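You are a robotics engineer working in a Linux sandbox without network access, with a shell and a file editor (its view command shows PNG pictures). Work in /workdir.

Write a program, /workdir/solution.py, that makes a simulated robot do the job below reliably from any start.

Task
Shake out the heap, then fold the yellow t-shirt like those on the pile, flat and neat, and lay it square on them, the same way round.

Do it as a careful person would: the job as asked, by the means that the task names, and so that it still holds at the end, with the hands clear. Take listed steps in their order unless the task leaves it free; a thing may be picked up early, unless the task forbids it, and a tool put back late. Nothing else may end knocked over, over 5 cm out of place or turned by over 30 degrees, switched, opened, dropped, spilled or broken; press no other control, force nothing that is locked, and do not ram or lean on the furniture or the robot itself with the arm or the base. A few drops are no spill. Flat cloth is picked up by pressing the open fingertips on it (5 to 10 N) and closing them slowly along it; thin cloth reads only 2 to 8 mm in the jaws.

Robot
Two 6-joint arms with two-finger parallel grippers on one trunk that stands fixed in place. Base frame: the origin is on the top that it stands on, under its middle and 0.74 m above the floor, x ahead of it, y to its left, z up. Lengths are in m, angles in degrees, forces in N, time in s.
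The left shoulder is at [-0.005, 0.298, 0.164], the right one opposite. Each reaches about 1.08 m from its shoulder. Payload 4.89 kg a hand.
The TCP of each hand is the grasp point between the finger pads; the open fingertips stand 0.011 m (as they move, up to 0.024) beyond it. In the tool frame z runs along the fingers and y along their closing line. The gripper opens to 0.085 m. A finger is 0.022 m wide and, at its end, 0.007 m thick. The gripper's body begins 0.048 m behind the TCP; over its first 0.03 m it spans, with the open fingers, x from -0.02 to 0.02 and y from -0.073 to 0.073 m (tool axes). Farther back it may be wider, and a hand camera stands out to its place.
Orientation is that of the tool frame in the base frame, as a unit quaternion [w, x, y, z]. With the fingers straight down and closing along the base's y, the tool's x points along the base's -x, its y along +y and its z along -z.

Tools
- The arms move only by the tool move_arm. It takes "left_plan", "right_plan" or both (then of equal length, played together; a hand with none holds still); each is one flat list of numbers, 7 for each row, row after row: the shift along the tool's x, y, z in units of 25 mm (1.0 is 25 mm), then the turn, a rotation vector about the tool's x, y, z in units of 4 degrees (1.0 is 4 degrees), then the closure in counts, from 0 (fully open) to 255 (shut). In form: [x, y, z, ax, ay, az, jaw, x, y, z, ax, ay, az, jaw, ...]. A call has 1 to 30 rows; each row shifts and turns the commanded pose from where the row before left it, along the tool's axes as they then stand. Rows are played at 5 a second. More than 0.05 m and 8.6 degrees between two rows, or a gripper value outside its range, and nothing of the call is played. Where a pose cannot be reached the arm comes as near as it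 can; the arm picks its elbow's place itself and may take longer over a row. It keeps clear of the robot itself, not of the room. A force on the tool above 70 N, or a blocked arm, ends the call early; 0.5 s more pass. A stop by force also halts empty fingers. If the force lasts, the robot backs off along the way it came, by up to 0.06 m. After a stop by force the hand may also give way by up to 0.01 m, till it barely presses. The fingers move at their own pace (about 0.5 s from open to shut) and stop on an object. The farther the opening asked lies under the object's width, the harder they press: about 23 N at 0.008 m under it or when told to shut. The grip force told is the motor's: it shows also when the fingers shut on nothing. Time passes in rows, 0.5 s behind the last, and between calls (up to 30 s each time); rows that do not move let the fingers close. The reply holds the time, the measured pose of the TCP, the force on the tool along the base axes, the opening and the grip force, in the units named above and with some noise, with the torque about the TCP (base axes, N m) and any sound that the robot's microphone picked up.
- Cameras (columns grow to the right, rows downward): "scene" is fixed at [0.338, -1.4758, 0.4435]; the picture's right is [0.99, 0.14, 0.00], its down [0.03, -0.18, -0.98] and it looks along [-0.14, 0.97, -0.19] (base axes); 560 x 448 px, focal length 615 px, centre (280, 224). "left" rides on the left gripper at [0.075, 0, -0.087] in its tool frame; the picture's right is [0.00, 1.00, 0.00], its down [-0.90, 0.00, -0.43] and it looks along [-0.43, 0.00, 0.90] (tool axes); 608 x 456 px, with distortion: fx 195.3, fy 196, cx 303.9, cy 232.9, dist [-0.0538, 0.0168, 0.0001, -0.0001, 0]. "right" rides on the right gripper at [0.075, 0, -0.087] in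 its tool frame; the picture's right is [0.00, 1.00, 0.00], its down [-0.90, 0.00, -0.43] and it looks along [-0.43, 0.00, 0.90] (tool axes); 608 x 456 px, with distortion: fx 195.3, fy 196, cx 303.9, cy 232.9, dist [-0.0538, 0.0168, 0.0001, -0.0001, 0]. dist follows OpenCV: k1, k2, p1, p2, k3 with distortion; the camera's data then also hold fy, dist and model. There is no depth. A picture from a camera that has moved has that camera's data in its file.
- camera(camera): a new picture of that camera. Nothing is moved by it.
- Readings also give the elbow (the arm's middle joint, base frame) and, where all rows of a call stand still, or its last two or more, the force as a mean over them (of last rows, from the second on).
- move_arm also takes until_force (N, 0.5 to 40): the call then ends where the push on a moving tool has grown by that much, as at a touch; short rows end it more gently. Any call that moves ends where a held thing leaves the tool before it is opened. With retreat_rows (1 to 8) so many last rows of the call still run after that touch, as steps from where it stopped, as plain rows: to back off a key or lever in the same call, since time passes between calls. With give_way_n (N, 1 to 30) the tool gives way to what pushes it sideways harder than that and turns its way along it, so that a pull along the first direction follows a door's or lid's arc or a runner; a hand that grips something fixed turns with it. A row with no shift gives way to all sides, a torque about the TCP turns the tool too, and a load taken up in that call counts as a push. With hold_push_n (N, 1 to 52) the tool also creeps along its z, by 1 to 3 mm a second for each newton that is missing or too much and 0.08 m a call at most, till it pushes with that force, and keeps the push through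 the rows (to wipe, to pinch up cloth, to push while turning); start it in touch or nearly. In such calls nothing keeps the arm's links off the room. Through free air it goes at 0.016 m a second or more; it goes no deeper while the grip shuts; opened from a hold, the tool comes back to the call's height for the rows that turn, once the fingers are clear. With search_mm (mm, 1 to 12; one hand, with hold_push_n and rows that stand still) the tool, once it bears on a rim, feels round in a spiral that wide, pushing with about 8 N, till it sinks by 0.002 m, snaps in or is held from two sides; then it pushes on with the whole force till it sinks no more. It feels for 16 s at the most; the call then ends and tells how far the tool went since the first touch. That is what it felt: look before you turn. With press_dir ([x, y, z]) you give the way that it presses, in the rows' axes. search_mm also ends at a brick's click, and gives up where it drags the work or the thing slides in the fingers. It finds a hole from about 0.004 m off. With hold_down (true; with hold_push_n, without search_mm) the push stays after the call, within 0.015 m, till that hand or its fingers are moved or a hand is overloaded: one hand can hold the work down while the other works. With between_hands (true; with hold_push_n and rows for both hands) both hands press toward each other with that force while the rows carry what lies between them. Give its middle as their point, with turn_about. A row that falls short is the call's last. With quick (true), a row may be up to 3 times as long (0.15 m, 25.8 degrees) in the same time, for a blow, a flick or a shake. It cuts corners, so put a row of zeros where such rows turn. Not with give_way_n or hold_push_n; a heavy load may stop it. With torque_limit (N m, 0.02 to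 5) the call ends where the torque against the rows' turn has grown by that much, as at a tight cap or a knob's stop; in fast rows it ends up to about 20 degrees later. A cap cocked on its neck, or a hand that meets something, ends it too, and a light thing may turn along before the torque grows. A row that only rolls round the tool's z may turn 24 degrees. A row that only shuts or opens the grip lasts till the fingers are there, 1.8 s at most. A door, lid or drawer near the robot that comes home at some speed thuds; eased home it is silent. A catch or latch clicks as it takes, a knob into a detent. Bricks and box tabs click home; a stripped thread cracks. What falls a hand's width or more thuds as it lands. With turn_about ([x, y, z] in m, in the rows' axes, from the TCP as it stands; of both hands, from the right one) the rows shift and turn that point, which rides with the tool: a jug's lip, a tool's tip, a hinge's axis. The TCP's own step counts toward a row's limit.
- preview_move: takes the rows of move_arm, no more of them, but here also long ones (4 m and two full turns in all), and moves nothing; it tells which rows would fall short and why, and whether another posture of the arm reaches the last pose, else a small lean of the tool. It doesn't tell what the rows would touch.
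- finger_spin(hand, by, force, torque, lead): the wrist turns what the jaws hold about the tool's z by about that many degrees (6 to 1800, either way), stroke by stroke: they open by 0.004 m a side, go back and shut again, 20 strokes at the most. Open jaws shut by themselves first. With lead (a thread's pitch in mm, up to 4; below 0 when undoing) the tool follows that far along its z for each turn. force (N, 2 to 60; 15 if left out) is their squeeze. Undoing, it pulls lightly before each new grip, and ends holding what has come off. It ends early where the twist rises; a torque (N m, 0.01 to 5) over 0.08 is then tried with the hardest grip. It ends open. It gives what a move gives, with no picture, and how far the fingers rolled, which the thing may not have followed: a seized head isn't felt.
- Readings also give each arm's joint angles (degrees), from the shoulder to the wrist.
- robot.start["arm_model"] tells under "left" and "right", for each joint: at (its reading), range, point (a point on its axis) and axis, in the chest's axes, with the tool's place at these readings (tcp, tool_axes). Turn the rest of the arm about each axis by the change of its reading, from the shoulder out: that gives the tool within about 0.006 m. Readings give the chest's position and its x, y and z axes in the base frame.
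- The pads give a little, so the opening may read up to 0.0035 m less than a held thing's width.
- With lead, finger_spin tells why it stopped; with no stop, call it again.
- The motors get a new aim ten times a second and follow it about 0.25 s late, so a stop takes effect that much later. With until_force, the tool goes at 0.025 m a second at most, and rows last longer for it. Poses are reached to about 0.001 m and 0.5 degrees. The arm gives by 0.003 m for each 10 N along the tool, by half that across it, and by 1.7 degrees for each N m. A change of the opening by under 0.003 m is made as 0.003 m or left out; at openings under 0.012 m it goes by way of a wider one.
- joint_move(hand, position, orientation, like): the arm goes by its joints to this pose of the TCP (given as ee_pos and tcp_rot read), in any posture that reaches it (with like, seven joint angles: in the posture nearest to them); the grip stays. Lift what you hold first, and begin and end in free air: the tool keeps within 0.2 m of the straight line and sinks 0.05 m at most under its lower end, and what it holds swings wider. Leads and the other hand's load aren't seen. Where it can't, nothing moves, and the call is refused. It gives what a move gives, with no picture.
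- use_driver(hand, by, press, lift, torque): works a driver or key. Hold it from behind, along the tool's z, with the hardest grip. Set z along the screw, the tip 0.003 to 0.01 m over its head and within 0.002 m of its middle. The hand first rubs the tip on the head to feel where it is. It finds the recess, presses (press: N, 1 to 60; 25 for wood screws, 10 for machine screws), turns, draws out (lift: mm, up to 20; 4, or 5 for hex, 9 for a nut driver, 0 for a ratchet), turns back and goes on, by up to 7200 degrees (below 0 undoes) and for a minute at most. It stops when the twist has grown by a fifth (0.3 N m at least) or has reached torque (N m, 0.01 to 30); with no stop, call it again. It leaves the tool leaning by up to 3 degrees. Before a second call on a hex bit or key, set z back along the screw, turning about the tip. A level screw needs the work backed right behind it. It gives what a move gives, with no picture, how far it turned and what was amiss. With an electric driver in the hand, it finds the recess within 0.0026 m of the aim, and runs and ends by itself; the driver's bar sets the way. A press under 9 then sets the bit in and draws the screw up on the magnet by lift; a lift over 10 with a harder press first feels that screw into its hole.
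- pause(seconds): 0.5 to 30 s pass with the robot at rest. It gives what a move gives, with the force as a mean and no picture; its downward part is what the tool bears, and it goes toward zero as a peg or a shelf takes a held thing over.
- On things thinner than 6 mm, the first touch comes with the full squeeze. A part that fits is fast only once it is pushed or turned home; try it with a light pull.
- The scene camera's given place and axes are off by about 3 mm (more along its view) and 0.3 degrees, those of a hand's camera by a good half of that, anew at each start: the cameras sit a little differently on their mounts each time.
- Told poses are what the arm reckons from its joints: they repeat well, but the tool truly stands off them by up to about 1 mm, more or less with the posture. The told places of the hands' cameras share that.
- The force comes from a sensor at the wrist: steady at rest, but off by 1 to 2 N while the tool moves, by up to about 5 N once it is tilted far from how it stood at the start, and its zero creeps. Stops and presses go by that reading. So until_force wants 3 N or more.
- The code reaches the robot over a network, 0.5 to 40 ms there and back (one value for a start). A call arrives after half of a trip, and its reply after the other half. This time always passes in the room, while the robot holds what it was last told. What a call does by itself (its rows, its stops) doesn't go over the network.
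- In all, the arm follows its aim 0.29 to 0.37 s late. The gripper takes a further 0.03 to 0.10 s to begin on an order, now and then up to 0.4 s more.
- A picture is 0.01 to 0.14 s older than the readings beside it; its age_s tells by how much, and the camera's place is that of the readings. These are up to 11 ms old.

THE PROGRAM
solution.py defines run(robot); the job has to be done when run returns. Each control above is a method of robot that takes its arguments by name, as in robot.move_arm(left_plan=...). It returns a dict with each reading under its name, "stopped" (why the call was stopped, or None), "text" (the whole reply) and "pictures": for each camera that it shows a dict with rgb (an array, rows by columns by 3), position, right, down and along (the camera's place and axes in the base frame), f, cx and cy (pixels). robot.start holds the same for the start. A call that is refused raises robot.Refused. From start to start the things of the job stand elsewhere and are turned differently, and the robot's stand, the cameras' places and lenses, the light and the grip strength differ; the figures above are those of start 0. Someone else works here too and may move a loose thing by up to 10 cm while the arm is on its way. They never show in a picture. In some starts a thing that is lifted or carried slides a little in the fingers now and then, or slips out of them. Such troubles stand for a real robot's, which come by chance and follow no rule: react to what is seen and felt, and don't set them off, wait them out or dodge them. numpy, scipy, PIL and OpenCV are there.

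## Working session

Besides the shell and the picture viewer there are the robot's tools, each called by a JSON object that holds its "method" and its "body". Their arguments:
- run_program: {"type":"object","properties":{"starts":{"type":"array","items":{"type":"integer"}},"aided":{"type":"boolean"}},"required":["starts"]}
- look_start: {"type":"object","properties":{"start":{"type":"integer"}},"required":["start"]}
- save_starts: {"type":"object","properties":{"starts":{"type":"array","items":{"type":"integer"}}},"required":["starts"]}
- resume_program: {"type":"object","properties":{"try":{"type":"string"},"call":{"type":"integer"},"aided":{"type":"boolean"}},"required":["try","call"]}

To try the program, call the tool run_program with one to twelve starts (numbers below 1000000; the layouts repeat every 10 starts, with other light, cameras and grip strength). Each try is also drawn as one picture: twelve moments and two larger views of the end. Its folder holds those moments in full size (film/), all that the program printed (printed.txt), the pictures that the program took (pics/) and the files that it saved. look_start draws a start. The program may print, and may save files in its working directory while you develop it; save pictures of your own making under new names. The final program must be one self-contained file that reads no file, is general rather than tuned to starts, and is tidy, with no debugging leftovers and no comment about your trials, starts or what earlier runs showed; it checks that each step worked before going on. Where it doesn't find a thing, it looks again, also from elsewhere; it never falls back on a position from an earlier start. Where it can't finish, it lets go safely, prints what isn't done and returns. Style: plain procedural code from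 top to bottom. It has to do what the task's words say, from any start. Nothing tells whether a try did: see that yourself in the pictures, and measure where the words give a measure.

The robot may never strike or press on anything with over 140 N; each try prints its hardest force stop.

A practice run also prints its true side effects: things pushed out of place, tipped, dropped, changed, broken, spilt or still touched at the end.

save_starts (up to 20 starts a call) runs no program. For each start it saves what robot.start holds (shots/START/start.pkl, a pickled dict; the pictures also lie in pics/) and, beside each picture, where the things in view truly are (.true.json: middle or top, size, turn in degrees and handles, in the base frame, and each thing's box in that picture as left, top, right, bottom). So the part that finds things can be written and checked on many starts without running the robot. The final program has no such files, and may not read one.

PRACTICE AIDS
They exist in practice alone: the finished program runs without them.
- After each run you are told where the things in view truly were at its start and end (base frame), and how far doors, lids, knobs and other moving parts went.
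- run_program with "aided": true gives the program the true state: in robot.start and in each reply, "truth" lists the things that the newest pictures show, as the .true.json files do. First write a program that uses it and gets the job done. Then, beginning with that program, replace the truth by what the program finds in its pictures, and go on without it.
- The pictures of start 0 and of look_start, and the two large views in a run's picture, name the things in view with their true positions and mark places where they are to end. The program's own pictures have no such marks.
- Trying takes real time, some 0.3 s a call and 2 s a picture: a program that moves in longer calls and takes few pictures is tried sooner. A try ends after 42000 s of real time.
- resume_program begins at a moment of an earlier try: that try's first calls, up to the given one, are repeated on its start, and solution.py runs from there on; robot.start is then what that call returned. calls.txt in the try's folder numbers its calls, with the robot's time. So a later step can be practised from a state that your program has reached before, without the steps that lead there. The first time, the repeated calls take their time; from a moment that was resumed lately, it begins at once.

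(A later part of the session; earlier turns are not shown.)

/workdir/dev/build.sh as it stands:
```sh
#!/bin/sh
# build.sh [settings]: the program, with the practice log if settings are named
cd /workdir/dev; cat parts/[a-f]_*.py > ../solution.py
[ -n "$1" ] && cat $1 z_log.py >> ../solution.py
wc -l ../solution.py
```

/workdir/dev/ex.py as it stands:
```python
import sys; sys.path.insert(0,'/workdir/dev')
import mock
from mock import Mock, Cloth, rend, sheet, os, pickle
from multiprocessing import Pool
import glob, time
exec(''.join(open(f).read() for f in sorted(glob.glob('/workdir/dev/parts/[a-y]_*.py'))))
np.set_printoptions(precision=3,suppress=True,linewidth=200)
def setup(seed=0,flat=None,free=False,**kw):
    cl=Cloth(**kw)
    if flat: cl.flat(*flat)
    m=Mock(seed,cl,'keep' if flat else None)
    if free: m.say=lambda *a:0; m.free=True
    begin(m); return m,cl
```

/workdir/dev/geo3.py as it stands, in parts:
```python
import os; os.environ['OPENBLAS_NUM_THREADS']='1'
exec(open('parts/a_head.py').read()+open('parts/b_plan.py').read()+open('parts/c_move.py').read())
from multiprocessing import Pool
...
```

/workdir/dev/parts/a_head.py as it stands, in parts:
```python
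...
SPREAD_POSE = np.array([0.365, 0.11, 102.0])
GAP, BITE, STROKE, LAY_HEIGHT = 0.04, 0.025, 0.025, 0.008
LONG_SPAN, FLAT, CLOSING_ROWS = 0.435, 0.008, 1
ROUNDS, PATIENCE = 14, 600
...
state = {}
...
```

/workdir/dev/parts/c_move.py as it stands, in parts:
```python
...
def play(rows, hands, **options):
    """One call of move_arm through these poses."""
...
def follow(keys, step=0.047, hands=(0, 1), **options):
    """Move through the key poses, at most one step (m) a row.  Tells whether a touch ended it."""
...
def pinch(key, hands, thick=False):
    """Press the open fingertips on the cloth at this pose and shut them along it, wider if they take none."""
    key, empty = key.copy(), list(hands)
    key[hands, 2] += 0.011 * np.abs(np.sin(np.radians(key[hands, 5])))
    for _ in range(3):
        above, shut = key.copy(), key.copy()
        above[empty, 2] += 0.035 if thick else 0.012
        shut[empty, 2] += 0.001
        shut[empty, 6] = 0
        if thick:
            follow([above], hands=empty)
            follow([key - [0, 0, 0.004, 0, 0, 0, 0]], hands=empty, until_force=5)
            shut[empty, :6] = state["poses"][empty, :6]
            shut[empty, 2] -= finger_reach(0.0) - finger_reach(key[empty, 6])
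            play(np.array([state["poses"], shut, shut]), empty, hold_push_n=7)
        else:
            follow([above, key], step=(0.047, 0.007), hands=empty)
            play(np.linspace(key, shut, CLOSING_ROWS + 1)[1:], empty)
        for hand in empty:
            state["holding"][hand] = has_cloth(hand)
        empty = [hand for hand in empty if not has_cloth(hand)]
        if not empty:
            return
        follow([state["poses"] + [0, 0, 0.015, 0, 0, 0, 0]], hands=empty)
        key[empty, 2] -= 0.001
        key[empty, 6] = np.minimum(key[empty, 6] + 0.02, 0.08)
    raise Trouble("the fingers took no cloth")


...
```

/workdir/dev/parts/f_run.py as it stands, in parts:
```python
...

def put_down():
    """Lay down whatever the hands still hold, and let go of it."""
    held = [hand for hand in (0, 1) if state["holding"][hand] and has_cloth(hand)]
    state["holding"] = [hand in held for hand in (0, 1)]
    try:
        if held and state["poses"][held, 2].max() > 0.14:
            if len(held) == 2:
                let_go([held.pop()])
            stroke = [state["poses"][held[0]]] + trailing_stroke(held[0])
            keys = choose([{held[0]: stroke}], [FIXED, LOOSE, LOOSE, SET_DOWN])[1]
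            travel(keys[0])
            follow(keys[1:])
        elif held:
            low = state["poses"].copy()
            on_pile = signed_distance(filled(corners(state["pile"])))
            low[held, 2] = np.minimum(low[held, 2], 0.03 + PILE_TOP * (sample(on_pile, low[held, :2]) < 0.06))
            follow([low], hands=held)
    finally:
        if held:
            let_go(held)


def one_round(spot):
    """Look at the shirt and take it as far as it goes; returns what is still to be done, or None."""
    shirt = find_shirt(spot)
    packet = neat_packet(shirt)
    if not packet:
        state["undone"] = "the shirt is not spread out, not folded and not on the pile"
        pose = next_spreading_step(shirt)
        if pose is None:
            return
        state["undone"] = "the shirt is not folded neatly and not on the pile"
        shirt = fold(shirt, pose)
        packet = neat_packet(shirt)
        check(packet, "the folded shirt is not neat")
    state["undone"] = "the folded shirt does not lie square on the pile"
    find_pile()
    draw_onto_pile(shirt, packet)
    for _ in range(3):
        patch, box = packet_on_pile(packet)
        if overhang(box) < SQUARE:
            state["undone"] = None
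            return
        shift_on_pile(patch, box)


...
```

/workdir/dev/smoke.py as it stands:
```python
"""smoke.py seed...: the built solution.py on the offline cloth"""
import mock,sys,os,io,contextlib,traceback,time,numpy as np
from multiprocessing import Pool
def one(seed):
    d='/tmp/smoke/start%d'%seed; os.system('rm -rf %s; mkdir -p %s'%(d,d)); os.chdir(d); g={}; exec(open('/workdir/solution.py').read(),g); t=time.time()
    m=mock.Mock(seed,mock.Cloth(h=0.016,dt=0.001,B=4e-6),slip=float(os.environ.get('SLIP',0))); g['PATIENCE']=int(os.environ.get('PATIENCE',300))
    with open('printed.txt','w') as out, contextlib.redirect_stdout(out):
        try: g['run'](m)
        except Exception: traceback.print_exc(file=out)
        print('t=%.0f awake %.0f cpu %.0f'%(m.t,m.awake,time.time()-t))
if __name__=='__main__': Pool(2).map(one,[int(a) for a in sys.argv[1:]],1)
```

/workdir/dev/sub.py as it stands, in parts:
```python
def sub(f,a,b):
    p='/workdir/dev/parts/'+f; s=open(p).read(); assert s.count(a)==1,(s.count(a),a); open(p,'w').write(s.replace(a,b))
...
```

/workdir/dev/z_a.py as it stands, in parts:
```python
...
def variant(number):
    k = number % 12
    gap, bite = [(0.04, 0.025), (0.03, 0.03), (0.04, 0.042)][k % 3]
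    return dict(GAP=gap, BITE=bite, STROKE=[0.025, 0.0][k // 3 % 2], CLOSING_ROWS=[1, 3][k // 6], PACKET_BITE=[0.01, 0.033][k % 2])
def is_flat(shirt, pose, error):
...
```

```bash
cd /workdir/dev; cat parts/e_steps.py
```

```text
# ---------------------------------------------------------------- looking for things

def photo(hand):
    return state["robot"].camera(camera=HANDS[hand])["pictures"][HANDS[hand]]


def look(spot, height=0.41):
    """Bring a free hand's camera over a spot of the table and take a picture."""
    hand = 1 if state["holding"][0] else 0
    x = np.clip(spot[0] - 0.02, 0.22, 0.42)
    roll = max(0.0, 4 + np.degrees(np.arctan2(x - spot[0], height + 0.1)))
    pose = pose_at((x + 0.075 - 0.002 * roll, np.clip(spot[1], -0.25, 0.3)), height, 0, 0, roll, 0.085)
    travel(choose([{hand: [pose]}], [VIEW], either_way=False)[1][0])
    return photo(hand)


def find_pile():
    """Look for the pile, where it was last seen and then elsewhere; returns the picture that shows it."""
    spots = [state["pile"]["centre"]] if "pile" in state else []
    for spot in spots + [(0.13, 0.15), (0.13, -0.15), (0.42, 0.2), (0.42, -0.2)]:
        for _ in range(2):
            picture = look(spot, 0.33)
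            boxes = [box for box in map(as_packet, patches(top_view(picture, PILE_TOP - 0.004))) if box]
            if not boxes:
                break
            box = min(boxes, key=lambda box: np.linalg.norm(box["centre"] - spot))
            if np.linalg.norm(box["centre"] - spot) < 0.08:
                state["pile"] = box
                return picture
            spot = box["centre"]
    raise Trouble("the pile is not to be seen")


def shirt_in(picture, height=0.004):
    view = top_view(picture, height)
    return next(iter(patches(view, pile_shadow(view))), None)


def find_shirt(spot, height=0.004):
    """Look at the shirt from right above it, beginning at this spot."""
    others = [(0.42, -0.15), (0.15, -0.2), (0.42, 0.3), (0.15, 0.2)]
    for _ in range(6):
        shirt = shirt_in(look(spot), height)
        if shirt and shirt["whole"] and np.linalg.norm(shirt["centre"] - spot) < 0.14:
            return shirt
        if shirt:
            spot = shirt["centre"]
        elif others:
            spot = others.pop(0)
    raise Trouble("the shirt is not to be seen")


def still_there(shirt, hand, height):
    """Whether the cloth under a hovering hand lies as it did in the last look."""
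    view = top_view(photo(hand), height + 0.006)
    near = view["seen"] & ~view["dark"] & (np.linalg.norm(GRID - state["poses"][hand, :2], axis=-1) < 0.06)
    inside, outside = near & (shirt["distance"] < -0.008), near & (shirt["distance"] > 0.03)
    return (inside & ~view["cloth"]).sum() + (outside & view["cloth"]).sum() < 0.35 * near.sum() + 1


def take(shirt, options, freedom, thick=False):
    """Pinch the shirt where the best option begins; returns its hands and the key poses that follow."""
    option, keys = choose(options, freedom)
    hands = [hand for hand in sorted(option) if not state["holding"][hand]]
    hover = keys[0].copy()
    hover[hands, 2] += 0.13 if thick else 0.08
    travel(hover)
    if not still_there(shirt, hands[0], keys[0, hands[0], 2]):
        raise Trouble("the shirt is no longer where it was seen")
    pinch(keys[0], hands, thick)
    keys[1:, sorted(option), 6] = 0
    return sorted(option), keys[1:]


# ---------------------------------------------------------------- shaking out

def end_grip(shirt, end):
    """A point just inside an end of the shirt, and the heading from the end to it."""
    inward = unit(shirt["points"][np.linalg.norm(shirt["points"] - end, axis=1) < 0.06].mean(0) - end)
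    return end + 0.02 * inward, bearing(inward)


def far_ends(shirt, origin):
    """Ends of the shirt that lie apart from each other, those farthest from the origin first."""
    outline, ends = shirt["outline"], []
    for point in outline[np.argsort(-np.linalg.norm(outline - origin, axis=1))]:
        if all(np.linalg.norm(point - end) > 0.06 for end in ends):
            ends.append(point)
    return ends[:8]


def trailing_stroke(hand):
    """From high up, down and across the table, so that what hangs from the hand comes to lie behind it."""
    side = SIDE[hand]
    return [pose_at((0.45, -0.15 * side), 0.565, -90 * side, 0, -50),
            pose_at((0.45, 0.1 * side), 0.3, -90 * side, 0, -20),
            pose_at((0.45, 0.4 * side), 0.025, -90 * side, 0, -10)]


def draw_out(shirt, choices, thick=False):
    """Lift the shirt by one end, shake it and lay it out at full length.  The hand keeps its hold."""
    options = []
    for hand, end in choices:
        point, inward = end_grip(shirt, end)
        turn = nearest_way(inward, -70 * SIDE[hand])
        options.append({hand: [pose_at(point, 0, turn, gap=0.06), pose_at(point, 0.15, turn)] + trailing_stroke(hand)})
    hands, keys = take(shirt, options, [(0, 0, 0, 15, 0, 6), LOOSE, LOOSE, LOOSE, SET_DOWN], thick)
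    lift_and_shake(keys[:2], hands)
    follow(keys[2:], step=0.06, quick=True)
    return hands[0]


def lay_down(keys, onward):
    """Lift the shirt with both hands, draw it taut, shake it and lay it down along the keys."""
    width, held = spacing(keys[2]), spacing(state["poses"])
    lifting = spaced(keys[:3], min(held, width))
    if held < width - 0.012:
        follow(lifting, step=0.07, quick=True)
        if follow(keys[2:3], until_force=3):
            width = spacing(state["poses"]) - 0.012
        lifting = spaced(keys[2:3], width)
    lift_and_shake(lifting, [0, 1])
    follow(spaced(keys[3:], width), step=0.04)
    let_go([0, 1], onward)


def spread_between_ends(shirt, end):
    """With one end held, take the other and lay the shirt down doubled along that line."""
    point, inward = end_grip(shirt, end)
    option = {}
    for hand, side in enumerate(SIDE):
        start = state["poses"][hand]
        if not state["holding"][hand]:
            start = pose_at(point, 0, nearest_way(inward, -90 * side), gap=0.06)
        turn = -90 * side - 10
        path = [((0.42, 0.0), 0.32, -15), ((0.29, -0.04), 0.43, -20), ((0.24, -0.04), 0.33, -20),
                ((0.4, -0.08), 0.17, -15), ((0.545, -0.11), 0.02, -10)]
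        option[hand] = [start, pose_at(start, 0.12, start[3])] + [
            pose_at(middle + 0.265 * side * heading(80), z, turn, 0, roll) for middle, z, roll in path]
    lay_down(take(shirt, [option], [(0, 0, 0, 15, 0, 6)] + [CARRY] * 5 + [SET_DOWN])[1], None)


def shake_out(shirt, choices):
    """Hang the shirt by an end, then by its lowest end, and so on, till it is held across its longest span."""
    state["side_lays"] = 0
    for lift in range(3):
        holder = draw_out(shirt, choices, thick=lift == 0 and shirt["area"] < 0.06)
        held = state["poses"][holder, :2].copy()
        shirt = find_shirt((0.45, 0.15 * SIDE[holder]))
        ends = far_ends(shirt, held)
        if np.linalg.norm(ends[0] - held) > LONG_SPAN or lift == 2:
            return spread_between_ends(shirt, ends[0])
        let_go([holder])
        choices = [(1 - holder, end) for end in ends[:2]]


def side_grips(shirt, pose, side):
    """Where the inner finger goes at the sleeve's tip and the hem's corner of a side, with the ways out and up."""
    grips, marks = [], np.array([SLEEVE, HEM]) * [side, 1]
    for mark, slant, rise in zip(marks, (0, -1), (-0.003, 0.017)):
        tip, inner, lower = place(pose, mark + [(0, 0), (-0.002 * side, 0), (0, 0.002)])
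        outward, upward = unit(tip - inner), unit(tip - lower)
        if at_fold(pose, mark):
            tip = tip_near(shirt, tip, unit(tip - shirt["centre"]))
            way = end_grip(shirt, tip)[1]
            up = nearest_way(way + 90, bearing(np.subtract(*place(pose, marks))))
            grips.append((tip + min(BITE, 0.028) * heading(way), -heading(way), heading(up)))
        else:
            tip = tip_near(shirt, tip, unit(outward + slant * upward))
            grips.append((tip - BITE * outward + rise * upward, outward, upward))
    return grips


def spreading_place():
    """The pose in which the shirt is to be spread, clear of the pile."""
    pose, pile = SPREAD_POSE.copy(), signed_distance(filled(corners(state["pile"])))
    while pose[1] > 0.02 and sample(pile, place(pose, state["rim"])).min() < 0.015:
        pose[1] -= 0.01
    return pose


def lay_sideways(shirt, pose, side):
    """Hang the shirt by the sleeve and hem of one side and lay it down flat where it is to be folded."""
    goal = spreading_place()
    ends = np.array([(SLEEVE[0] - BITE, SLEEVE[1] + 0.003), (HEM[0] - BITE, HEM[1] - 0.017)])
    paths = ([(0.36, 0.38), (0.48, 0.53), (0.48, 0.47), (0.35, 0.37), (0.21, 0.25), (0.07, 0.1), (0, LAY_HEIGHT)],
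             [(0.27, 0.31), (0.35, 0.445), (0.35, 0.385), (0.31, 0.29), (0.195, 0.19), (0.065, 0.075), (0, LAY_HEIGHT)])
    option = {}
    for hand, (inner, outward, upward) in enumerate(side_grips(shirt, pose, side)):
        turn = goal[2] - 180 + wrap(bearing(upward) - goal[2])
        option[hand] = [pose_at(inner + GAP / 2 * outward, 0, turn, gap=GAP), pose_at(inner - 0.02 * outward, 0.1, turn)]
        for (behind, z), lean in zip(paths[hand], (0, 0, 0, 0, -10, -12, -10)):
            option[hand].append(pose_at(place(goal, ends[hand] - [behind, 0]), z, goal[2] - 180, lean))
    lay_down(take(shirt, [option], [ON_CLOTH] + [CARRY] * 7 + [SET_DOWN])[1], goal[2] - 90)
    state["side_lays"] += 1


def at_fold(pose, corner):
    """Whether the shirt is doubled along a line through this corner of the pattern."""
    return len(pose) > 3 and abs(corner @ heading(pose[3]) - pose[4]) < 0.035


def lies_free(pose, corner):
    """Whether no other part of a doubled shirt lies over or under this corner of the pattern."""
    point = corner - [np.sign(corner[0]) * BITE, 0]
    other = point - 2 * (point @ heading(pose[3]) - pose[4]) * heading(pose[3])
    return at_fold(pose, corner) or sample(state["pattern"], other[None] + PATTERN_ORIGIN)[0] > 0.01


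def shows(shirt, pose, corner):
    """Whether the outline reaches out to this corner of the pattern."""
    return sample(shirt["distance"], place(pose, [corner]))[0] < 0.06


def next_spreading_step(shirt):
    """Do what brings the shirt nearer to lying flat on its front; returns its pose once it does."""
    pose, error = recognise(shirt, [()])
    goal = spreading_place()
    face_up = len(shirt["red"]) * CELL ** 2 > 0.0008
    placed = np.linalg.norm(pose[:2] - goal[:2]) < 0.07 and abs(wrap(pose[2] - goal[2])) < 15
    if placed and not face_up and is_flat(shirt, pose, error):
        return pose
    tips = [np.array(corner) * [side, 1] for corner in (SLEEVE, HEM) for side in (1, -1)]
    if error < (0.035 if placed and state["side_lays"] else 0.016):
        free = [shows(shirt, pose, tip) for tip in tips]
    else:
        pose, error = recognise(shirt, FOLD_LINES)
        free = [error < 0.0115 and lies_free(pose, tip) for tip in tips]
    sides = [side for i, side in enumerate((1, -1)) if free[i] and free[i + 2] and state["side_lays"] < 4]
    for side in sides[::-1] if face_up else sides:
        try:
            return lay_sideways(shirt, pose, side)
        except OutOfReach:
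            pass
    ends = [tip_near(shirt, tip, unit(tip - shirt["centre"])) for tip in place(pose, tips)[free]]
    shake_out(shirt, [(hand, end) for end in ends + far_ends(shirt, shirt["centre"]) for hand in (0, 1)])


def is_flat(shirt, pose, error):
    return error < FLAT


# ---------------------------------------------------------------- folding

def fold_over(shirt, starts, ends, rise, lean, height, orders):
    """Pinch the shirt at two points and carry them over in an arc to two others."""
    way = unit((ends - starts).sum(0))
    phases = np.linspace(0, 1, 6)
    strokes = []
    for start, end in zip(starts, ends):
        start = start - GAP / 2 * way
        strokes.append([pose_at(start + (end - start) * (1 - np.cos(np.pi * t)) / 2,
                                rise * np.linalg.norm(end - start) / 2 * np.sin(np.pi * t) + height * t,
                                bearing(way) - 90, -lean * np.clip(1.7 * t - 0.7, 0, 1), gap=GAP) for t in phases])
    options = [dict(zip(order, strokes)) for order in orders]
    follow(take(shirt, options, [ON_CLOTH] + [CARRY] * 4 + [SET_DOWN])[1], step=0.03)
    let_go([0, 1], bearing(way))


def fold_side(shirt, pose, side):
    """Fold a sleeve and its side over the back; returns the shirt and its pose afterwards."""
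    starts = np.array([grip[0] for grip in side_grips(shirt, pose, side)])
    outward = side * heading(pose[2] - 90)
    beyond = (starts - pose[:2]) @ outward - state["pile"]["width"] / 2
    fold_over(shirt, starts, starts - (2 * beyond[:, None] - SIDE_ALLOWANCE) * outward, 0.8, 40, 0.014, [(0, 1)])
    return find_shirt(shirt["centre"], 0.006)


def fold_in_half(shirt, strip):
    """Fold the collar down to the hem, so that the front comes up."""
    upward, across = heading(strip["heading"]), heading(strip["heading"] + 90)
    lanes = strip["back"] + np.outer([1, -1], across) * (strip["width"] / 2 - 0.02)
    depth = BITE + 0.011
    landing = strip["length"] - 2 * state["pile"]["length"] - HALF_ALLOWANCE + depth
    fold_over(shirt, lanes + (strip["length"] - depth) * upward, lanes + landing * upward, 0.7, 32, 0.022, [(0, 1), (1, 0)])
    return find_shirt(strip["back"] + 0.1 * upward, 0.012)


def fold(shirt, pose):
    """Fold the flat shirt like those on the pile, checking each fold."""
    pile = state["pile"]
    shirt = fold_side(shirt, pose, -1)
    pose, error = refine(np.append(pose, [180, pile["width"] / 2]), shirt)
    check(error < 0.012 and abs(pose[4] - pile["width"] / 2) < 0.03, "the first side did not fold over cleanly")
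    shirt = fold_side(shirt, pose[:3], 1)
    strip = measure(shirt, pose[2])
    check(abs(strip["width"] - pile["width"]) < 0.02 and strip["ragged"] < 0.018, "the second side did not fold over cleanly")
    return fold_in_half(shirt, strip)


def neat_packet(shirt):
    """The shirt's box if it lies folded to the size of the pile, else None."""
    packet = as_packet(shirt)
    if packet and packet["ragged"] < 0.018 and all(abs(packet[k] - state["pile"][k]) < 0.025 for k in ("width", "length")):
        return packet


# ---------------------------------------------------------------- stacking

def draw_onto_pile(shirt, packet):
    """Pinch the folded edge and draw the shirt like a trailer round to the pile's front and up onto it."""
    pile = state["pile"]
    first, last = -heading(packet["heading"]), -heading(pile["heading"])
    start = packet["back"] - TRAIL * first
    end = pile["back"] - (pile["length"] + 0.03 + TRAIL) * last
    reach = np.linalg.norm(end - start)
    curve = interpolate.CubicHermiteSpline([0, 1], [start, end], [0.7 * reach * first, 1.3 * reach * last])
    phases = np.linspace(0, 1, 10)
    turns = np.degrees(np.unwrap([np.radians(bearing(way)) for way in curve(phases, 1)])) + 90
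    points = curve(phases) + (TRAIL - PACKET_BITE) * unit(curve(phases, 1))
    stroke = [pose_at(points[0], 0, turns[0], gap=PACKET_GAP)]
    for point, turn, z, lean in zip(points[1:], turns[1:], [0.025] * 7 + [0.035, 0.075], [20] + [35] * 8):
        stroke.append(pose_at(point, z, turn, lean))
    for short, z in ((pile["length"] - 0.03, 0.1), (0.11, 0.085), (0.04, 0.07), (0, PILE_TOP + 0.014)):
        stroke.append(pose_at(pile["back"] - (short + PACKET_LEAD) * last, z, turns[-1], 35))
    freedom = [ON_CLOTH] + [(0, 0, 0, 8, 20, 15)] * 12 + [SET_DOWN]
    hands, keys = take(shirt, [{1: stroke}], freedom, thick=True)
    follow(keys, step=0.035)
    let_go(hands)


def packet_on_pile(packet):
    """Look at the pile; returns the patch there and the box of the folded shirt on it, found by its print."""
    pile = state["pile"]
    found = [patch for patch in patches(top_view(look(pile["centre"], 0.35), PILE_TOP + 0.016)) if len(patch["red"]) > 200]
    check(found, "the folded shirt is not to be seen on the pile")
    middle, axis = print_pose(found[0], pile["heading"])
    turn = axis - packet["print"][1]
    box = dict(packet, heading=wrap(packet["heading"] + turn), print=(middle, axis))
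    for name in ("centre", "back"):
        offset = packet[name] - packet["print"][0]
        box[name] = middle + offset[0] * heading(turn) + offset[1] * heading(turn + 90)
    return found[0], box


def overhang(box):
    """How far the corners of a box are from those of the pile, along the pile's edges."""
    axes = np.array([heading(state["pile"]["heading"]), heading(state["pile"]["heading"] + 90)])
    return np.abs((corners(box) - corners(state["pile"])) @ axes.T).max()


def shift_on_pile(patch, box):
    """Pinch the folded edge once more and draw it to the pile's edge."""
    pile = state["pile"]
    start = box["back"] + PACKET_BITE * heading(box["heading"])
    end = pile["back"] + PACKET_LEAD * heading(pile["heading"])
    stroke = [pose_at(start, PILE_TOP, box["heading"] + 270, gap=PACKET_GAP),
              pose_at((start + end) / 2, PILE_TOP + 0.03, pile["heading"] + 270, 15),
              pose_at(end, PILE_TOP + 0.014, pile["heading"] + 270, 30)]
    hands, keys = take(patch, [{1: stroke}], [ON_CLOTH, SET_DOWN, SET_DOWN], thick=True)
    follow(keys, step=0.02)
    let_go(hands)


def check(good, otherwise):
    if not good:
        raise Trouble(otherwise)
```

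```bash
cd /workdir/dev; cat sub.py; python - <<'EOF'
from sub import *
import inspect, sub as S
print([n for n in dir(S) if not n.startswith('_')])
EOF
grep -n "commanded\|cmd" mock.py | head -30
```

```text
def sub(f,a,b):
    p='/workdir/dev/parts/'+f; s=open(p).read(); assert s.count(a)==1,(s.count(a),a); open(p,'w').write(s.replace(a,b))
def between(f,a,b,new):
    p='/workdir/dev/parts/'+f; s=open(p).read(); i=s.index(a); j=s.index(b,i) if b else len(s); open(p,'w').write(s[:i]+new+s[j:])
['between', 'sub']
43:        s.h=h; s.q=MD[h][2].copy(); s.p,s.R=fk(h,s.q)[:2]; s.f1=[s.p.copy(),s.R.copy()]; s.f2=[s.p.copy(),s.R.copy()]; s.cmd=[s.p.copy(),s.R.copy()]; s.gap=s.want=0.085; s.drop(); s.F=np.zeros(3)
114:            for f,g in((H.f1,H.cmd),(H.f2,H.f1)): f[0]=f[0]+(g[0]-f[0])*k; f[1]=f[1]@rotm(rotv(f[1].T@g[1])*k)
165:                T=max(T,np.abs(q-H.q).max()/(150 if quick else 90)); H.q=q; goal[h]=(H.cmd[0],H.cmd[1],*(fk(h,q)[:2] if e>0.003 else aim[h])); w=0.085*(1-P[i,6]/255)
171:                for h,(p,R,p2,R2) in goal.items(): s.H[h].cmd=[p+(p2-p)*k/m,R@rotm(rotv(R.T@R2)*k/m)]
178:                for h in plans: H=s.H[h]; H.cmd=[H.f1[0].copy(),H.f1[1].copy()]; H.q=ik(h,*H.cmd,H.q)[0]
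```

```bash
cd /workdir/dev; python - <<'EOF'
from sub import *
sub('c_move.py','''            follow([above, key], step=(0.047, 0.007), hands=empty)
            play(np.linspace(key, shut, CLOSING_ROWS + 1)[1:], empty)
''','''            follow([above, key], step=(0.047, 0.007), hands=empty)
            state["poses"][empty] = key[empty]  # Rows go on from the pose asked for, not from where the table stopped it.
            play(np.linspace(key, shut, CLOSING_ROWS + 1)[1:], empty)
            state["poses"][empty] = shut[empty]
''')
sub('c_move.py','''    key[hands, 2] += 0.011 * np.abs(np.sin(np.radians(key[hands, 5])))
''','''    key[hands, 2] += 0.011 * np.abs(np.sin(np.radians(key[hands, 5]))) - PRESS
''')
sub('c_move.py','''        shut[empty, 2] += 0.001
''','')
sub('a_head.py','''GAP, BITE, STROKE, LAY_HEIGHT = 0.04, 0.025, 0.025, 0.008
''','''GAP, BITE, PRESS, STROKE, LAY_HEIGHT = 0.04, 0.025, 0.001, 0.025, 0.008
''')
sub('e_steps.py','np.clip(spot[1], -0.25, 0.3)','np.clip(spot[1], -0.25, 0.3 if x > 0.3 else 0.15)')
sub('f_run.py','''    """Look at the shirt and take it as far as it goes; returns what is still to be done, or None."""''','''    """Look at the shirt and take the job one stage further, noting what is still undone."""''')
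sub('f_run.py','''    put_down()
    if state["undone"]:''','''    try:
        put_down()
    except (Trouble, robot.Refused) as trouble:
        print("While letting go:", trouble)
    if state["undone"]:''')
EOF
ls /workdir/runs | tail -20; sed -n 1,60p /workdir/runs/006_start12/printed.txt | cut -c1-220
```

```text
002_start0
003_start0
004_start2
004_start9
005_start2
005_start5
005_start7
005_start9
006_start12
006_start13
006_start14
006_start15
006_start16
006_start17
006_start18
006_start19
006_start20
006_start21
006_start22
006_start23
{'gap': 0.04, 'force': False, 'dz': 0.0, 'rows': 3, 'shake': 0}
hover      t=7.3 real=52  | l [0.1804, -0.1232, 0.0523] F [-0.8, -0.5, 0.3] gap 0.0400  | r [0.2014, -0.8998, 0.4006] F [0.1, -0.7, -0.1] gap 0.0851
   >> stopped in row 1 (left hand): the force on the tool changed by as much as was asked; the commanded pose now lies on the row's line, as far along as the tool got
   STOPPED stopped in row 1 (left hand): the force on the tool changed by as much as was asked; the commanded pose now lies on the row's line, as far along as the tool got
touch      t=9.3 real=222  | l [0.181, -0.123, 0.0276] F [-0.2, 0.9, 3.2] gap 0.0403  | r [0.2014, -0.8998, 0.4006] F [0.0, -0.6, -0.2] gap 0.0851
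shut       t=11.9 real=617  | l [0.1806, -0.1236, 0.0288] F [-0.6, -1.1, 6.9] gap 0.0078  | r [0.2015, -0.8998, 0.4006] F [0.1, -0.6, -0.1] gap 0.0851
up1        t=17.9 real=1010  | l [0.4512, -0.1497, 0.5472] F [1.7, 0.9, -1.1] gap 0.0078  | r [0.4191, -0.6212, 0.3004] F [-0.3, -0.2, 0.3] gap 0.0851
TRUTH c1 hang [[0.482, -0.168, 0.362], [0.441, -0.213, 0.347], [0.404, -0.199, 0.379], [0.446, -0.184, 0.517]] neck [0.416, -0.2, 0.523] open 0.12 top 0.592
laid1      t=21.5 real=1219  | l [0.4515, 0.3294, 0.0495] F [0.4, -0.5, 0.3] gap 0.0078  | r [0.4988, -0.2986, 0.3802] F [0.1, -0.6, 0.0] gap 0.0851
look1      t=27.4 real=1300  | l [0.4192, 0.6189, 0.3004] F [3.2, 0.7, -0.2] gap 0.0851  | r [0.4991, -0.0198, 0.3801] F [0.0, -0.7, 0.2] gap 0.0851
TRUTH c1 flat [[0.493, 0.174, 0.004], [0.442, 0.118, 0.002], [0.397, 0.158, 0.001], [0.461, 0.288, 0.001]] neck [0.426, 0.222, 0.021] open 0.24 top 0.079
hover      t=31.3 real=1331  | l [0.4192, 0.619, 0.3004] F [3.0, 0.5, -0.1] gap 0.0851  | r [0.4938, 0.0883, 0.04] F [0.2, -0.5, 0.5] gap 0.0403
touch      t=32.6 real=1377  | l [0.4191, 0.619, 0.3005] F [3.2, 0.4, -0.1] gap 0.0851  | r [0.4933, 0.0895, 0.0268] F [1.7, -1.4, 10.8] gap 0.0411
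shut       t=39.0 real=1721  | l [0.4191, 0.619, 0.3006] F [2.9, 0.4, 0.0] gap 0.0851  | r [0.494, 0.0912, 0.0286] F [3.2, -0.7, 18.7] gap 0.0070
   SHORT right 0.012 [0.45 0.15 0.6 ] [29.1, 9.4, 0.0, 66.7, 109.4, 44.2, -46.3]
up2        t=43.1 real=1909  | l [0.4192, 0.6191, 0.3004] F [3.1, 1.0, -0.2] gap 0.0851  | r [0.4573, 0.1532, 0.5914] F [-0.2, -0.4, -0.5] gap 0.0067
TRUTH c2 hang [[0.401, 0.181, 0.427], [0.438, 0.182, 0.535], [0.476, 0.167, 0.277], [0.519, 0.163, 0.205]] neck [0.41, 0.269, 0.244] open 0.13 top 0.602
laid2      t=47.1 real=2088  | l [0.4972, 0.0991, 0.3799] F [0.3, 0.0, -0.1] gap 0.0851  | r [0.4479, -0.3584, 0.0484] F [0.1, 0.2, 0.3] gap 0.0067
TRUTH c2 flat [[0.405, -0.265, 0.002], [0.436, -0.307, 0.005], [0.49, -0.093, 0.001], [0.506, -0.061, 0.001]] neck [0.446, 0.024, 0.002] open 0.42 top 0.046
hover      t=51.4 real=2244  | l [0.4983, 0.0209, 0.0421] F [-0.3, -0.5, 0.3] gap 0.0403  | r [0.4479, -0.3582, 0.0482] F [-0.3, -0.2, 0.2] gap 0.0067
touch      t=52.4 real=2281  | l [0.4998, 0.0192, 0.0247] F [-1.1, 0.6, 7.5] gap 0.0407  | r [0.4479, -0.3582, 0.0483] F [-0.2, -0.2, 0.0] gap 0.0067
shut       t=59.0 real=2575  | l [0.4993, 0.0198, 0.0263] F [-0.4, 0.9, 11.9] gap 0.0056  | r [0.4479, -0.3582, 0.0483] F [-0.1, -0.3, 0.3] gap 0.0067
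up         t=61.9 real=2678  | l [0.3607, 0.0914, 0.4463] F [0.7, -0.2, -1.1] gap 0.0052  | r [0.3607, -0.249, 0.4494] F [-0.4, -0.5, -0.2] gap 0.0067
   >> stopped in row 2 (left hand): the force on the tool changed by as much as was asked; the commanded pose now lies on the row's line, as far along as the tool got
   STOPPED stopped in row 2 (left hand): the force on the tool changed by as much as was asked; the commanded pose now lies on the row's line, as far along as the tool got
taut       t=65.0 real=2843  | l [0.3603, 0.1426, 0.4485] F [0.3, -1.0, -0.5] gap 0.0033  | r [0.3606, -0.3025, 0.4493] F [-0.1, 0.8, -0.1] gap 0.0067
TRUTH c3 hang [[0.37, -0.241, 0.265], [0.364, -0.276, 0.372], [0.335, -0.056, 0.199], [0.372, 0.078, 0.251]] neck [0.355, 0.115, 0.392] open 0.16 top 0.449
width 0.4451
laid       t=69.5 real=3321  | l [0.6105, 0.1358, 0.0407] F [0.9, 0.1, 0.3] gap 0.0033  | r [0.6104, -0.2984, 0.0411] F [-0.6, -0.1, 0.1] gap 0.0067
free       t=71.5 real=3487  | l [0.6, 0.1656, 0.1408] F [1.3, -0.1, -0.3] gap 0.0403  | r [0.5988, -0.3271, 0.1401] F [0.0, 0.0, 0.0] gap 0.0407
look       t=74.6 real=3507  | l [0.4993, -0.0202, 0.4189] F [-0.2, 0.3, 0.6] gap 0.0851  | r [0.4509, -0.5998, 0.3501] F [0.3, 0.2, -0.4] gap 0.0851
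TRUTH c3 flat [[0.474, -0.248, 0.002], [0.556, -0.27, 0.006], [0.366, -0.041, 0.008], [0.468, 0.071, 0.001]] neck [0.576, 0.11, 0.01] open 0.52 top 0.04
{'left': (array([0.482, 0.054]), np.float64(-49.049997658685996)), 'right': (array([ 0.388, -0.043]), np.float64(-5.673407725261583))}
hover      t=78.7 real=3596  | l [0.4811, 0.0555, 0.0403] F [-0.2, -0.1, 0.9] gap 0.0403  | r [0.3892, -0.0443, 0.0381] F [-0.1, -0.6, 0.2] gap 0.0400
touch      t=79.7 real=3723  | l [0.4828, 0.0541, 0.0264] F [-1.5, 1.7, 10.3] gap 0.0407  | r [0.3887, -0.043, 0.025] F [0.2, -1.0, 7.9] gap 0.0403
shut       t=86.1 real=4674  | l [0.4822, 0.0522, 0.028] F [-4.7, -3.4, 20.2] gap 0.0063  | r [0.3887, -0.042, 0.0269] F [2.8, 0.9, 14.0] gap 0.0048
   >> stopped in row 9 (left hand): the held thing left the tool; the commanded pose is now the measured one
   STOPPED stopped in row 9 (left hand): the held thing left the tool; the commanded pose is now the measured one
up         t=88.4 real=4945  | l [0.4293, 0.0809, 0.2883] F [0.1, 0.2, -0.6] gap 0.0000  | r [0.3765, -0.1485, 0.2899] F [0.1, -0.1, 0.0] gap 0.0022
taut       t=99.8 real=5614  | l [0.3601, 0.1798, 0.4807] F [-0.1, -0.3, 0.1] gap 0.0000  | r [0.3599, -0.3401, 0.4794] F [0.1, -0.2, -0.7] gap 0.0022
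TRUTH c4 hang [[0.379, -0.312, 0.002], [0.312, -0.356, 0.138], [0.343, -0.344, 0.452], [0.364, -0.276, 0.009]] neck [0.303, -0.342, 0.236] open 0.12 top 0.464
width 0.5199
laid       t=104.3 real=6051  | l [0.6101, 0.1731, 0.0408] F [0.1, -0.2, 0.4] gap 0.0000  | r [0.6097, -0.3326, 0.0401] F [-0.7, -0.4, 0.1] gap 0.0022
free       t=106.1 real=6227  | l [0.5994, 0.2037, 0.1398] F [0.4, 0.0, -0.4] gap 0.0400  | r [0.6004, -0.3635, 0.1406] F [0.0, -0.4, -0.3] gap 0.0403
look       t=108.5 real=6241  | l [0.4997, -0.0197, 0.4208] F [-0.7, 0.3, -0.5] gap 0.0851  | r [0.4505, -0.6005, 0.3497] F [0.1, -0.3, -0.2] gap 0.0851
TRUTH c4 flat [[0.398, -0.309, 0.001], [0.314, -0.374, 0.045], [0.612, -0.347, 0.017], [0.347, -0.279, 0.001]] neck [0.401, -0.345, 0.057] open 0.28 top 0.081
{'left': (array([ 0.406, -0.289]), np.float64(-111.80140948635182)), 'right': (array([ 0.332, -0.362]), np.float64(33.05465617058866))}
hover      t=112.6 real=6348  | l [0.4071, -0.2867, 0.0408] F [3.1, 4.6, 2.5] gap 0.0403  | r [0.3305, -0.3615, 0.0402] F [-3.5, -5.4, 0.1] gap 0.0403
touch      t=113.6 real=6566  | l [0.4084, -0.289, 0.0306] F [7.0, 5.5, 16.2] gap 0.0433  | r [0.3325, -0.3614, 0.0283] F [-7.7, -1.9, 18.9] gap 0.0425
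shut       t=116.6 real=7293  | l [0.4084, -0.2903, 0.033] F [13.0, 4.8, 30.4] gap 0.0085  | r [0.3332, -0.3625, 0.028] F [-8.0, -3.8, 29.3] gap 0.0192
   SHORT left 0.015 [0.36 0.04 0.5 ] [28.6, -7.5, 0.0, 79.2, 80.2, 73.7, -60.7]
   SHORT right 0.019 [ 0.36 -0.2   0.5 ] [2.5, -19.0, 0.0, 86.3, 66.9, 70.8, -87.2]
up         t=120.2 real=7834  | l [0.3584, 0.0274, 0.4929] F [0.5, -2.8, -0.6] gap 0.0048  | r [0.3723, -0.1925, 0.4874] F [-0.9, 1.9, -0.7] gap 0.0059
   >> stopped in row 1 (right hand): the force on the tool changed by as much as was asked; the commanded pose now lies on the row's line, as far along as the tool got
   STOPPED stopped in row 1 (right hand): the force on the tool changed by as much as was asked; the commanded pose now lies on the row's line, as far along as the tool got
taut       t=121.4 real=7968  | l [0.3583, 0.0332, 0.4944] F [0.3, -4.2, -0.9] gap 0.0048  | r [0.3708, -0.1962, 0.4894] F [-0.5, 3.8, -0.3] gap 0.0059
TRUTH c5 hang [[0.318, -0.14, 0.329], [0.372, -0.202, 0.479], [0.412, -0.018, 0.283], [0.316, 0.008, 0.265]] neck [0.363, -0.026, 0.479] open 0.16 top 0.491
width 0.22940000000000002
laid       t=126.1 real=8356  | l [0.6115, 0.0286, 0.0421] F [-1.2, -2.0, 2.6] gap 0.0048  | r [0.6083, -0.1917, 0.039] F [-0.8, 1.5, 0.4] gap 0.0059
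free       t=127.9 real=8442  | l [0.6003, 0.0595, 0.1382] F [0.3, -0.3, -0.6] gap 0.0396  | r [0.6002, -0.2184, 0.14] F [-0.5, -0.3, -0.1] gap 0.0400
```

```bash
cd /workdir/dev; cat t5.py; cat vis.py; cat sheet1.py; ls /workdir /workdir/shots | head -50
```

```text
from ex import *
import vis,ex,time
draw_pattern(); ims=[]
for f in sorted(glob.glob('../runs/00[345]*/snap_001*'))+sorted(glob.glob('../runs/003*/snap_00[2-5]*')):
    pic=vis.load(f); v=top_view(pic,0.004); P=[p for p in patches(v) if p['centre'][1]<0]
    if not P: continue
    P=P[0]
    state.update(holding=[False,False],poses=np.zeros((2,7)),side_lays=0,pile=dict(centre=np.array([0.12,0.19]),heading=0,length=0.21,width=0.18))
    got=[]
    def take(shirt,options,freedom,thick=False):
        t=time.time(); o,keys=choose(options,freedom); got.append((o,keys,time.time()-t,thick)); raise KeyError
    ex.take=take; t=time.time()
    try: next_spreading_step(P)
    except KeyError: pass
    o,keys,dt,thick=got[0]; h=list(o)[0]; print(f,pic['position'],P['whole'],P['area'],h,keys[0,h],thick,'%.1f %.1f'%(dt,time.time()-t))
    im=vis.topview(pic,-0.05,0.35,-0.42,0.0,z=0.01,res=0.001,grid=False)[:400,:420].copy(); px=lambda p:(int((p[1]+0.42)/0.001),int((p[0]+0.05)/0.001))
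    for i,e in enumerate(far_ends(P,P['centre'])): cv2.putText(im,str(i),px(e),0,0.5,(255,255,255))
    for s in(1,-1): cv2.circle(im,px(keys[0,h,:2]+s*0.03*heading(keys[0,h,3]+90)),5,(255,0,255),-1)
    cv2.putText(im,f[8:28],(3,14),0,0.5,(255,0,0)); ims.append(im)
sheet('/tmp/a.png',ims,4)
import numpy as np, cv2, pickle, json
def load(f):
    if f.endswith('.pkl'):
        return pickle.load(open(f,'rb'))['pic']
    p=json.load(open(f[:-4]+'.json')); p={k:(np.array(v) if isinstance(v,list) else v) for k,v in p.items()}
    p['rgb']=cv2.imread(f)[:,:,::-1].copy(); return p
def project(pic,P):
    d=np.asarray(P,float)-pic['position']
    z=d@pic['along']; zz=np.where(z>1e-3,z,1e-3)
    x=d@pic['right']/zz; y=d@pic['down']/zz
    if 'dist' in pic:
        k1,k2,p1,p2,k3=pic['dist']; r2=np.minimum(x*x+y*y,6)
        k=1+k1*r2+k2*r2*r2
        x,y=x*k+2*p1*x*y+p2*(r2+2*x*x), y*k+p1*(r2+2*y*y)+2*p2*x*y
    return np.stack([x*pic['f']+pic['cx'], y*pic.get('fy',pic['f'])+pic['cy']],-1)
def ray(pic,uv):
    uv=np.asarray(uv,float)
    x0=(uv[...,0]-pic['cx'])/pic['f']; y0=(uv[...,1]-pic['cy'])/pic.get('fy',pic['f'])
    x,y=x0,y0
    if 'dist' in pic:
        k1,k2=pic['dist'][:2]
        for _ in range(12):
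            r2=x*x+y*y; k=1+k1*r2+k2*r2*r2; x,y=x0/k,y0/k
    return x[...,None]*pic['right']+y[...,None]*pic['down']+pic['along']
def on_plane(pic,uv,z=0.0):
    d=ray(pic,uv); return pic['position']+d*((z-pic['position'][2])/d[...,2:3])
def topview(pic,x0=-0.1,x1=0.7,y0=-0.55,y1=0.65,z=0.0,res=0.0015,grid=True):
    X,Y=np.meshgrid(np.arange(x0,x1,res),np.arange(y0,y1,res),indexing='ij')
    uv=project(pic,np.stack([X,Y,np.full_like(X,z)],-1)).astype(np.float32)
    im=cv2.remap(pic['rgb'],uv[...,0],uv[...,1],cv2.INTER_CUBIC)
    if grid:
        for x in np.arange(np.ceil(x0*10)/10,x1,0.1):
            cv2.putText(im,'%.1f'%x,(2,int((x-x0)/res)+4),0,0.4,(255,0,255))
            for y in np.arange(np.ceil(y0*10)/10,y1,0.1):
                cv2.circle(im,(int(round((y-y0)/res)),int(round((x-x0)/res))),1,(255,0,255),-1)
        for y in np.arange(np.ceil(y0*10)/10,y1,0.1):
            cv2.putText(im,'%.1f'%y,(int((y-y0)/res)-12,12),0,0.4,(255,0,255))
    return im
def save(f,im): cv2.imwrite(f,im[:,:,::-1])
from vis import *
import glob,sys
def tile(run,tag):
    fs=[f for f in sorted(glob.glob(f'../runs/{run}/snap_*_{tag}_*.pkl')) if 'scene' not in f]
    if not fs: return np.zeros((250,375,3),np.uint8)
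    d=pickle.load(open(fs[0],'rb')); res=0.002
    im=topview(d['pic'],0.2,0.7,-0.42,0.33,z=0.004,res=res,grid=False)[:250,:375].copy()
    t=d['r'].get('shirt')
    if t:
        for p,n in zip(t['own_corners']+[t['neck']],['H0','H1','S0','S1','N']):
            c=(int((p[1]+0.42)/res),int((p[0]-0.2)/res)); cv2.circle(im,c,2,(255,0,255),-1); cv2.putText(im,n,(c[0]+3,c[1]),0,0.4,(255,0,255))
    cv2.putText(im,run[-2:]+tag,(3,12),0,0.45,(0,0,0))
    return im
rows=[np.concatenate([tile(f'006_start{k}',t) for t in ['c1flat','c2flat','c3flat','c4flat','c5flat']],1) for k in sys.argv[2:]]
save(sys.argv[1],np.concatenate(rows,0))
/workdir:
dev
pics
runs
shots
solution.py
start0

/workdir/shots:
0
1
10
11
12
13
14
15
16
17
18
19
2
3
4
5
6
7
8
9
```

```bash
cd /workdir/dev; python - <<'EOF'
s=open('z_a.py').read()
s=s.replace("PACKET_BITE=[0.01, 0.033][k % 2])","PACKET_BITE=[0.01, 0.033][k % 2], FRONT=k in (3, 4, 10))")
s+='''natural_shake = shake_out
def shake_out(shirt, choices):
    if FRONT and shirt['area'] < 0.06 and shirt['centre'][0] < 0.25 and LOG['n'] < 12:
        choices = [c for c in choices if c[1][1] > -0.275]
    return natural_shake(shirt, choices)
'''
open('z_a.py','w').write(s)
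EOF
./build.sh z_a.py; time PATIENCE=60 python smoke.py 0 1; tail -n 45 /tmp/smoke/start0/printed.txt | cut -c1-200; tail -n 12 /tmp/smoke/start1/printed.txt | cut -c1-200
```

```text
1121 ../solution.py
   4.2     6 #4      truth {'own_corners': [[0.23, -0.23, 0.001], [0.183, -0.263, 0.005], [0.275, -0.214, 0.001], [0.201, -0.188, 0.001]], 'neck': [0.218, -0.13, 0.013], 'lies_open': 0, 'top_z': 0.109
   4.2     6 #4      fit [  0.235  -0.323 337.539] 110.5 mm red 180 area 0.0306
   4.2     7 #4      fit [  0.046  -0.125 103.444 125.322   0.157] 62.9 mm red 180 area 0.0306
   4.2     7 #4      span 0.112
   4.2     7 #4   >> draw_out
   8.3    12 #7       take/pinch 3 | l [0.1383, -0.2729, 0.0527] F [0.0, 0.0, 0.0] 0.0600
  10.7    14 #9       take/pinch 1 | l [0.1383, -0.2729, 0.0188] F [0.0, 0.0, 16.6] 0.0600
  12.9    18 #11      take/pinch 3 | l [0.1383, -0.2729, 0.0243] F [-0.1, 0.1, 18.5] 0.0036
  16.5    24 #13      draw_out/lift_and_shake 14 | l [0.4489, -0.131, 0.5798] F [-0.1, 0.0, -0.8] 0.0036 | r [0.1708, -0.8429, 0.3725] F [0.0, 0.0, 0.0] 0.0400
  20.0    31 #17      draw_out 13 | l [0.4498, 0.4042, 0.049] F [-0.0, -0.2, -0.0] 0.0036 | r [0.1704, -0.8418, 0.3724] F [0.0, 0.0, 0.0] 0.0400
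  24.1    35 #21      look/travel 16 | l [0.4498, 0.4043, 0.0488] F [-0.0, -0.2, -0.1] 0.0036 | r [0.4921, 0.1476, 0.4184] F [0.0, 0.0, 0.0] 0.0850
  24.1    36 #25     truth {'own_corners': [[0.533, 0.287, 0.001], [0.481, 0.405, 0.034], [0.497, 0.144, 0.044], [0.408, 0.138, 0.023]], 'neck': [0.388, 0.097, 0.011], 'lies_open': 0, 'top_z': 0.059}
  24.1    36 #25     span 0.332
  27.0    38 #26      let_go 6 | l [0.4495, 0.4116, 0.1382] F [0.0, 0.0, 0.0] 0.0197
  27.0    39 #28  >> draw_out
  30.9    40 #31      take/pinch 4 | r [0.3665, 0.0989, 0.0196] F [0.0, 0.0, 6.5] 0.0600
  32.0    42 #33      take/pinch 1 | r [0.3665, 0.0989, 0.0249] F [-0.0, 0.0, 0.0] 0.0036
  35.4    48 #35      draw_out/lift_and_shake 13 | l [0.42, 0.54, 0.3024] F [0.0, 0.0, 0.0] 0.0400 | r [0.4499, 0.1316, 0.5822] F [0.1, -0.1, -1.4] 0.0036
  38.9    54 #39      draw_out 13 | l [0.42, 0.54, 0.3024] F [0.0, 0.0, 0.0] 0.0400 | r [0.45, -0.404, 0.0489] F [0.1, 0.1, -0.1] 0.0036
  42.2    58 #43      look/travel 12 | l [0.4921, -0.1477, 0.4184] F [0.0, 0.0, 0.0] 0.0850 | r [0.45, -0.4041, 0.0488] F [0.1, 0.1, -0.1] 0.0036
  42.2    59 #47     truth {'own_corners': [[0.481, -0.063, 0.001], [0.403, -0.07, 0.016], [0.546, -0.233, 0.003], [0.473, -0.302, 0.005]], 'neck': [0.448, -0.399, 0.033], 'lies_open': 0, 'top_z': 0.0
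  42.2    59 #47     span 0.362
  45.1    62 #48      let_go 6 | r [0.45, -0.4111, 0.1382] F [0.0, 0.0, 0.0] 0.0197
  45.1    63 #50  >> draw_out
  49.4    68 #53      take/pinch 4 | l [0.4788, -0.0586, 0.0187] F [0.0, 0.0, 3.3] 0.0600
  50.5    69 #55      take/pinch 1 | l [0.4788, -0.0586, 0.0243] F [-0.0, -0.1, 0.8] 0.0027
  53.9    76 #57      draw_out/lift_and_shake 13 | l [0.4499, -0.1315, 0.5815] F [0.0, 0.0, -0.9] 0.0027 | r [0.42, -0.54, 0.3024] F [0.0, 0.0, 0.0] 0.0400
  57.4    81 #61      draw_out 13 | l [0.45, 0.404, 0.049] F [-0.2, -0.5, -0.0] 0.0027 | r [0.42, -0.54, 0.3024] F [0.0, 0.0, 0.0] 0.0400
  60.7    85 #65      look/travel 12 | l [0.45, 0.4041, 0.0489] F [-0.1, -0.4, 0.0] 0.0027 | r [0.4921, 0.1477, 0.4183] F [0.0, 0.0, 0.0] 0.0850
  60.7    86 #69     truth {'own_corners': [[0.442, 0.39, 0.038], [0.345, 0.237, 0.009], [0.477, 0.201, 0.003], [0.404, 0.04, 0.001]], 'neck': [0.513, 0.072, 0.014], 'lies_open': 0, 'top_z': 0.076}
  60.7    86 #69     span 0.406
  60.7    86 #69  >> spread_between_ends [0.41, -0.004]
  63.1    88 #70      take/travel 7 | l [0.45, 0.4041, 0.0489] F [-0.1, -0.4, 0.0] 0.0027 | r [0.4138, 0.0153, 0.0989] F [0.0, 0.0, 0.0] 0.0600
  64.9    91 #75      take/pinch 4 | r [0.4138, 0.015, 0.0226] F [0.0, 0.0, 15.5] 0.0600
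  65.9    93 #77      take/pinch 1 | r [0.4137, 0.0148, 0.0279] F [0.1, 0.2, 0.3] 0.0054
  68.7    96 #79      spread_between_ends/lay_down 10 | l [0.3252, 0.1587, 0.4524] F [-0.3, -0.4, -0.3] 0.0027 | r [0.2603, -0.2442, 0.454] F [0.1, 0.4, -0.6] 0.0054
  71.6    99 #83      spread_between_ends/lay_down 2 | l [0.3329, 0.2038, 0.4527] F [-1.1, -3.2, -0.4] 0.0027 | r [0.252, -0.2894, 0.4512] F [0.3, 3.1, -0.3] 0.0054
  73.7   102 #87      lay_down/lift_and_shake 6 | l [0.332, 0.198, 0.4524] F [-0.9, -2.8, -0.3] 0.0027 | r [0.2531, -0.2834, 0.4494] F [0.2, 2.5, -0.3] 0.0054
  77.6   107 #91      spread_between_ends/lay_down 15 | l [0.5861, 0.124, 0.0439] F [-0.8, -2.2, 0.1] 0.0027 | r [0.5047, -0.3463, 0.0434] F [0.3, 2.1, 0.1] 0.0054
  80.5   112 #95      lay_down/let_go 6 | l [0.5874, 0.1308, 0.1332] F [0.0, 0.0, 0.0] 0.0187 | r [0.5052, -0.3571, 0.1317] F [0.0, 0.0, 0.0] 0.0213
Not done: the shirt is not spread out, not folded and not on the pile
  80.5   113 #99     truth {'own_corners': [[0.562, 0.035, 0.001], [0.489, -0.059, 0.01], [0.459, -0.082, 0.001], [0.493, -0.318, 0.001]], 'neck': [0.521, -0.237, 0.012], 'lies_open': 0, 'top_z': 0.05
  80.5   113 #100    truth {'own_corners': [[0.562, 0.035, 0.001], [0.489, -0.059, 0.01], [0.459, -0.082, 0.001], [0.493, -0.318, 0.001]], 'neck': [0.521, -0.236, 0.012], 'lies_open': 0, 'top_z': 0.05
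  80.5   113 #100 end
t=81 awake 75 cpu 113
  63.6    85 #75      take/pinch 4 | r [0.3489, -0.0173, 0.019] F [0.0, 0.0, 3.7] 0.0600
  64.7    86 #77      take/pinch 1 | r [0.3489, -0.0175, 0.0246] F [0.0, 0.1, 0.9] 0.0045
  67.5    90 #79      spread_between_ends/lay_down 10 | l [0.3289, 0.1796, 0.4525] F [-0.3, -0.5, -0.7] 0.0036 | r [0.2566, -0.2651, 0.4507] F [0.1, 0.5, -0.4] 0.0045
  70.4    93 #83      spread_between_ends/lay_down 2 | l [0.3373, 0.229, 0.4527] F [-0.1, -3.6, -0.2] 0.0036 | r [0.2474, -0.3146, 0.4496] F [0.7, 3.5, -0.4] 0.0045
  72.6    96 #87      lay_down/lift_and_shake 6 | l [0.3374, 0.2291, 0.4524] F [-0.1, -3.6, -0.2] 0.0036 | r [0.2476, -0.3145, 0.4493] F [0.6, 3.5, -0.4] 0.0045
  76.5   102 #91      spread_between_ends/lay_down 15 | l [0.5917, 0.1551, 0.0439] F [-0.3, -2.9, -0.7] 0.0036 | r [0.4992, -0.3774, 0.0434] F [0.5, 3.1, -0.2] 0.0045
  79.3   107 #95      lay_down/let_go 6 | l [0.593, 0.162, 0.1332] F [0.0, 0.0, 0.0] 0.0197 | r [0.4997, -0.3882, 0.1318] F [0.0, 0.0, 0.0] 0.0203
Not done: the shirt is not spread out, not folded and not on the pile
  79.3   108 #99     truth {'own_corners': [[0.529, -0.16, 0.001], [0.562, -0.351, 0.001], [0.63, 0.066, 0.001], [0.353, -0.137, 0.001]], 'neck': [0.551, 0.023, 0.013], 'lies_open': 0, 'top_z': 0.045}
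  79.3   108 #100    truth {'own_corners': [[0.529, -0.16, 0.001], [0.562, -0.351, 0.001], [0.63, 0.066, 0.001], [0.353, -0.137, 0.001]], 'neck': [0.551, 0.023, 0.013], 'lies_open': 0, 'top_z': 0.045}
  79.3   108 #100 end
t=80 awake 68 cpu 108
real	1m56.628s
user	3m35.671s
sys	0m4.485s
```

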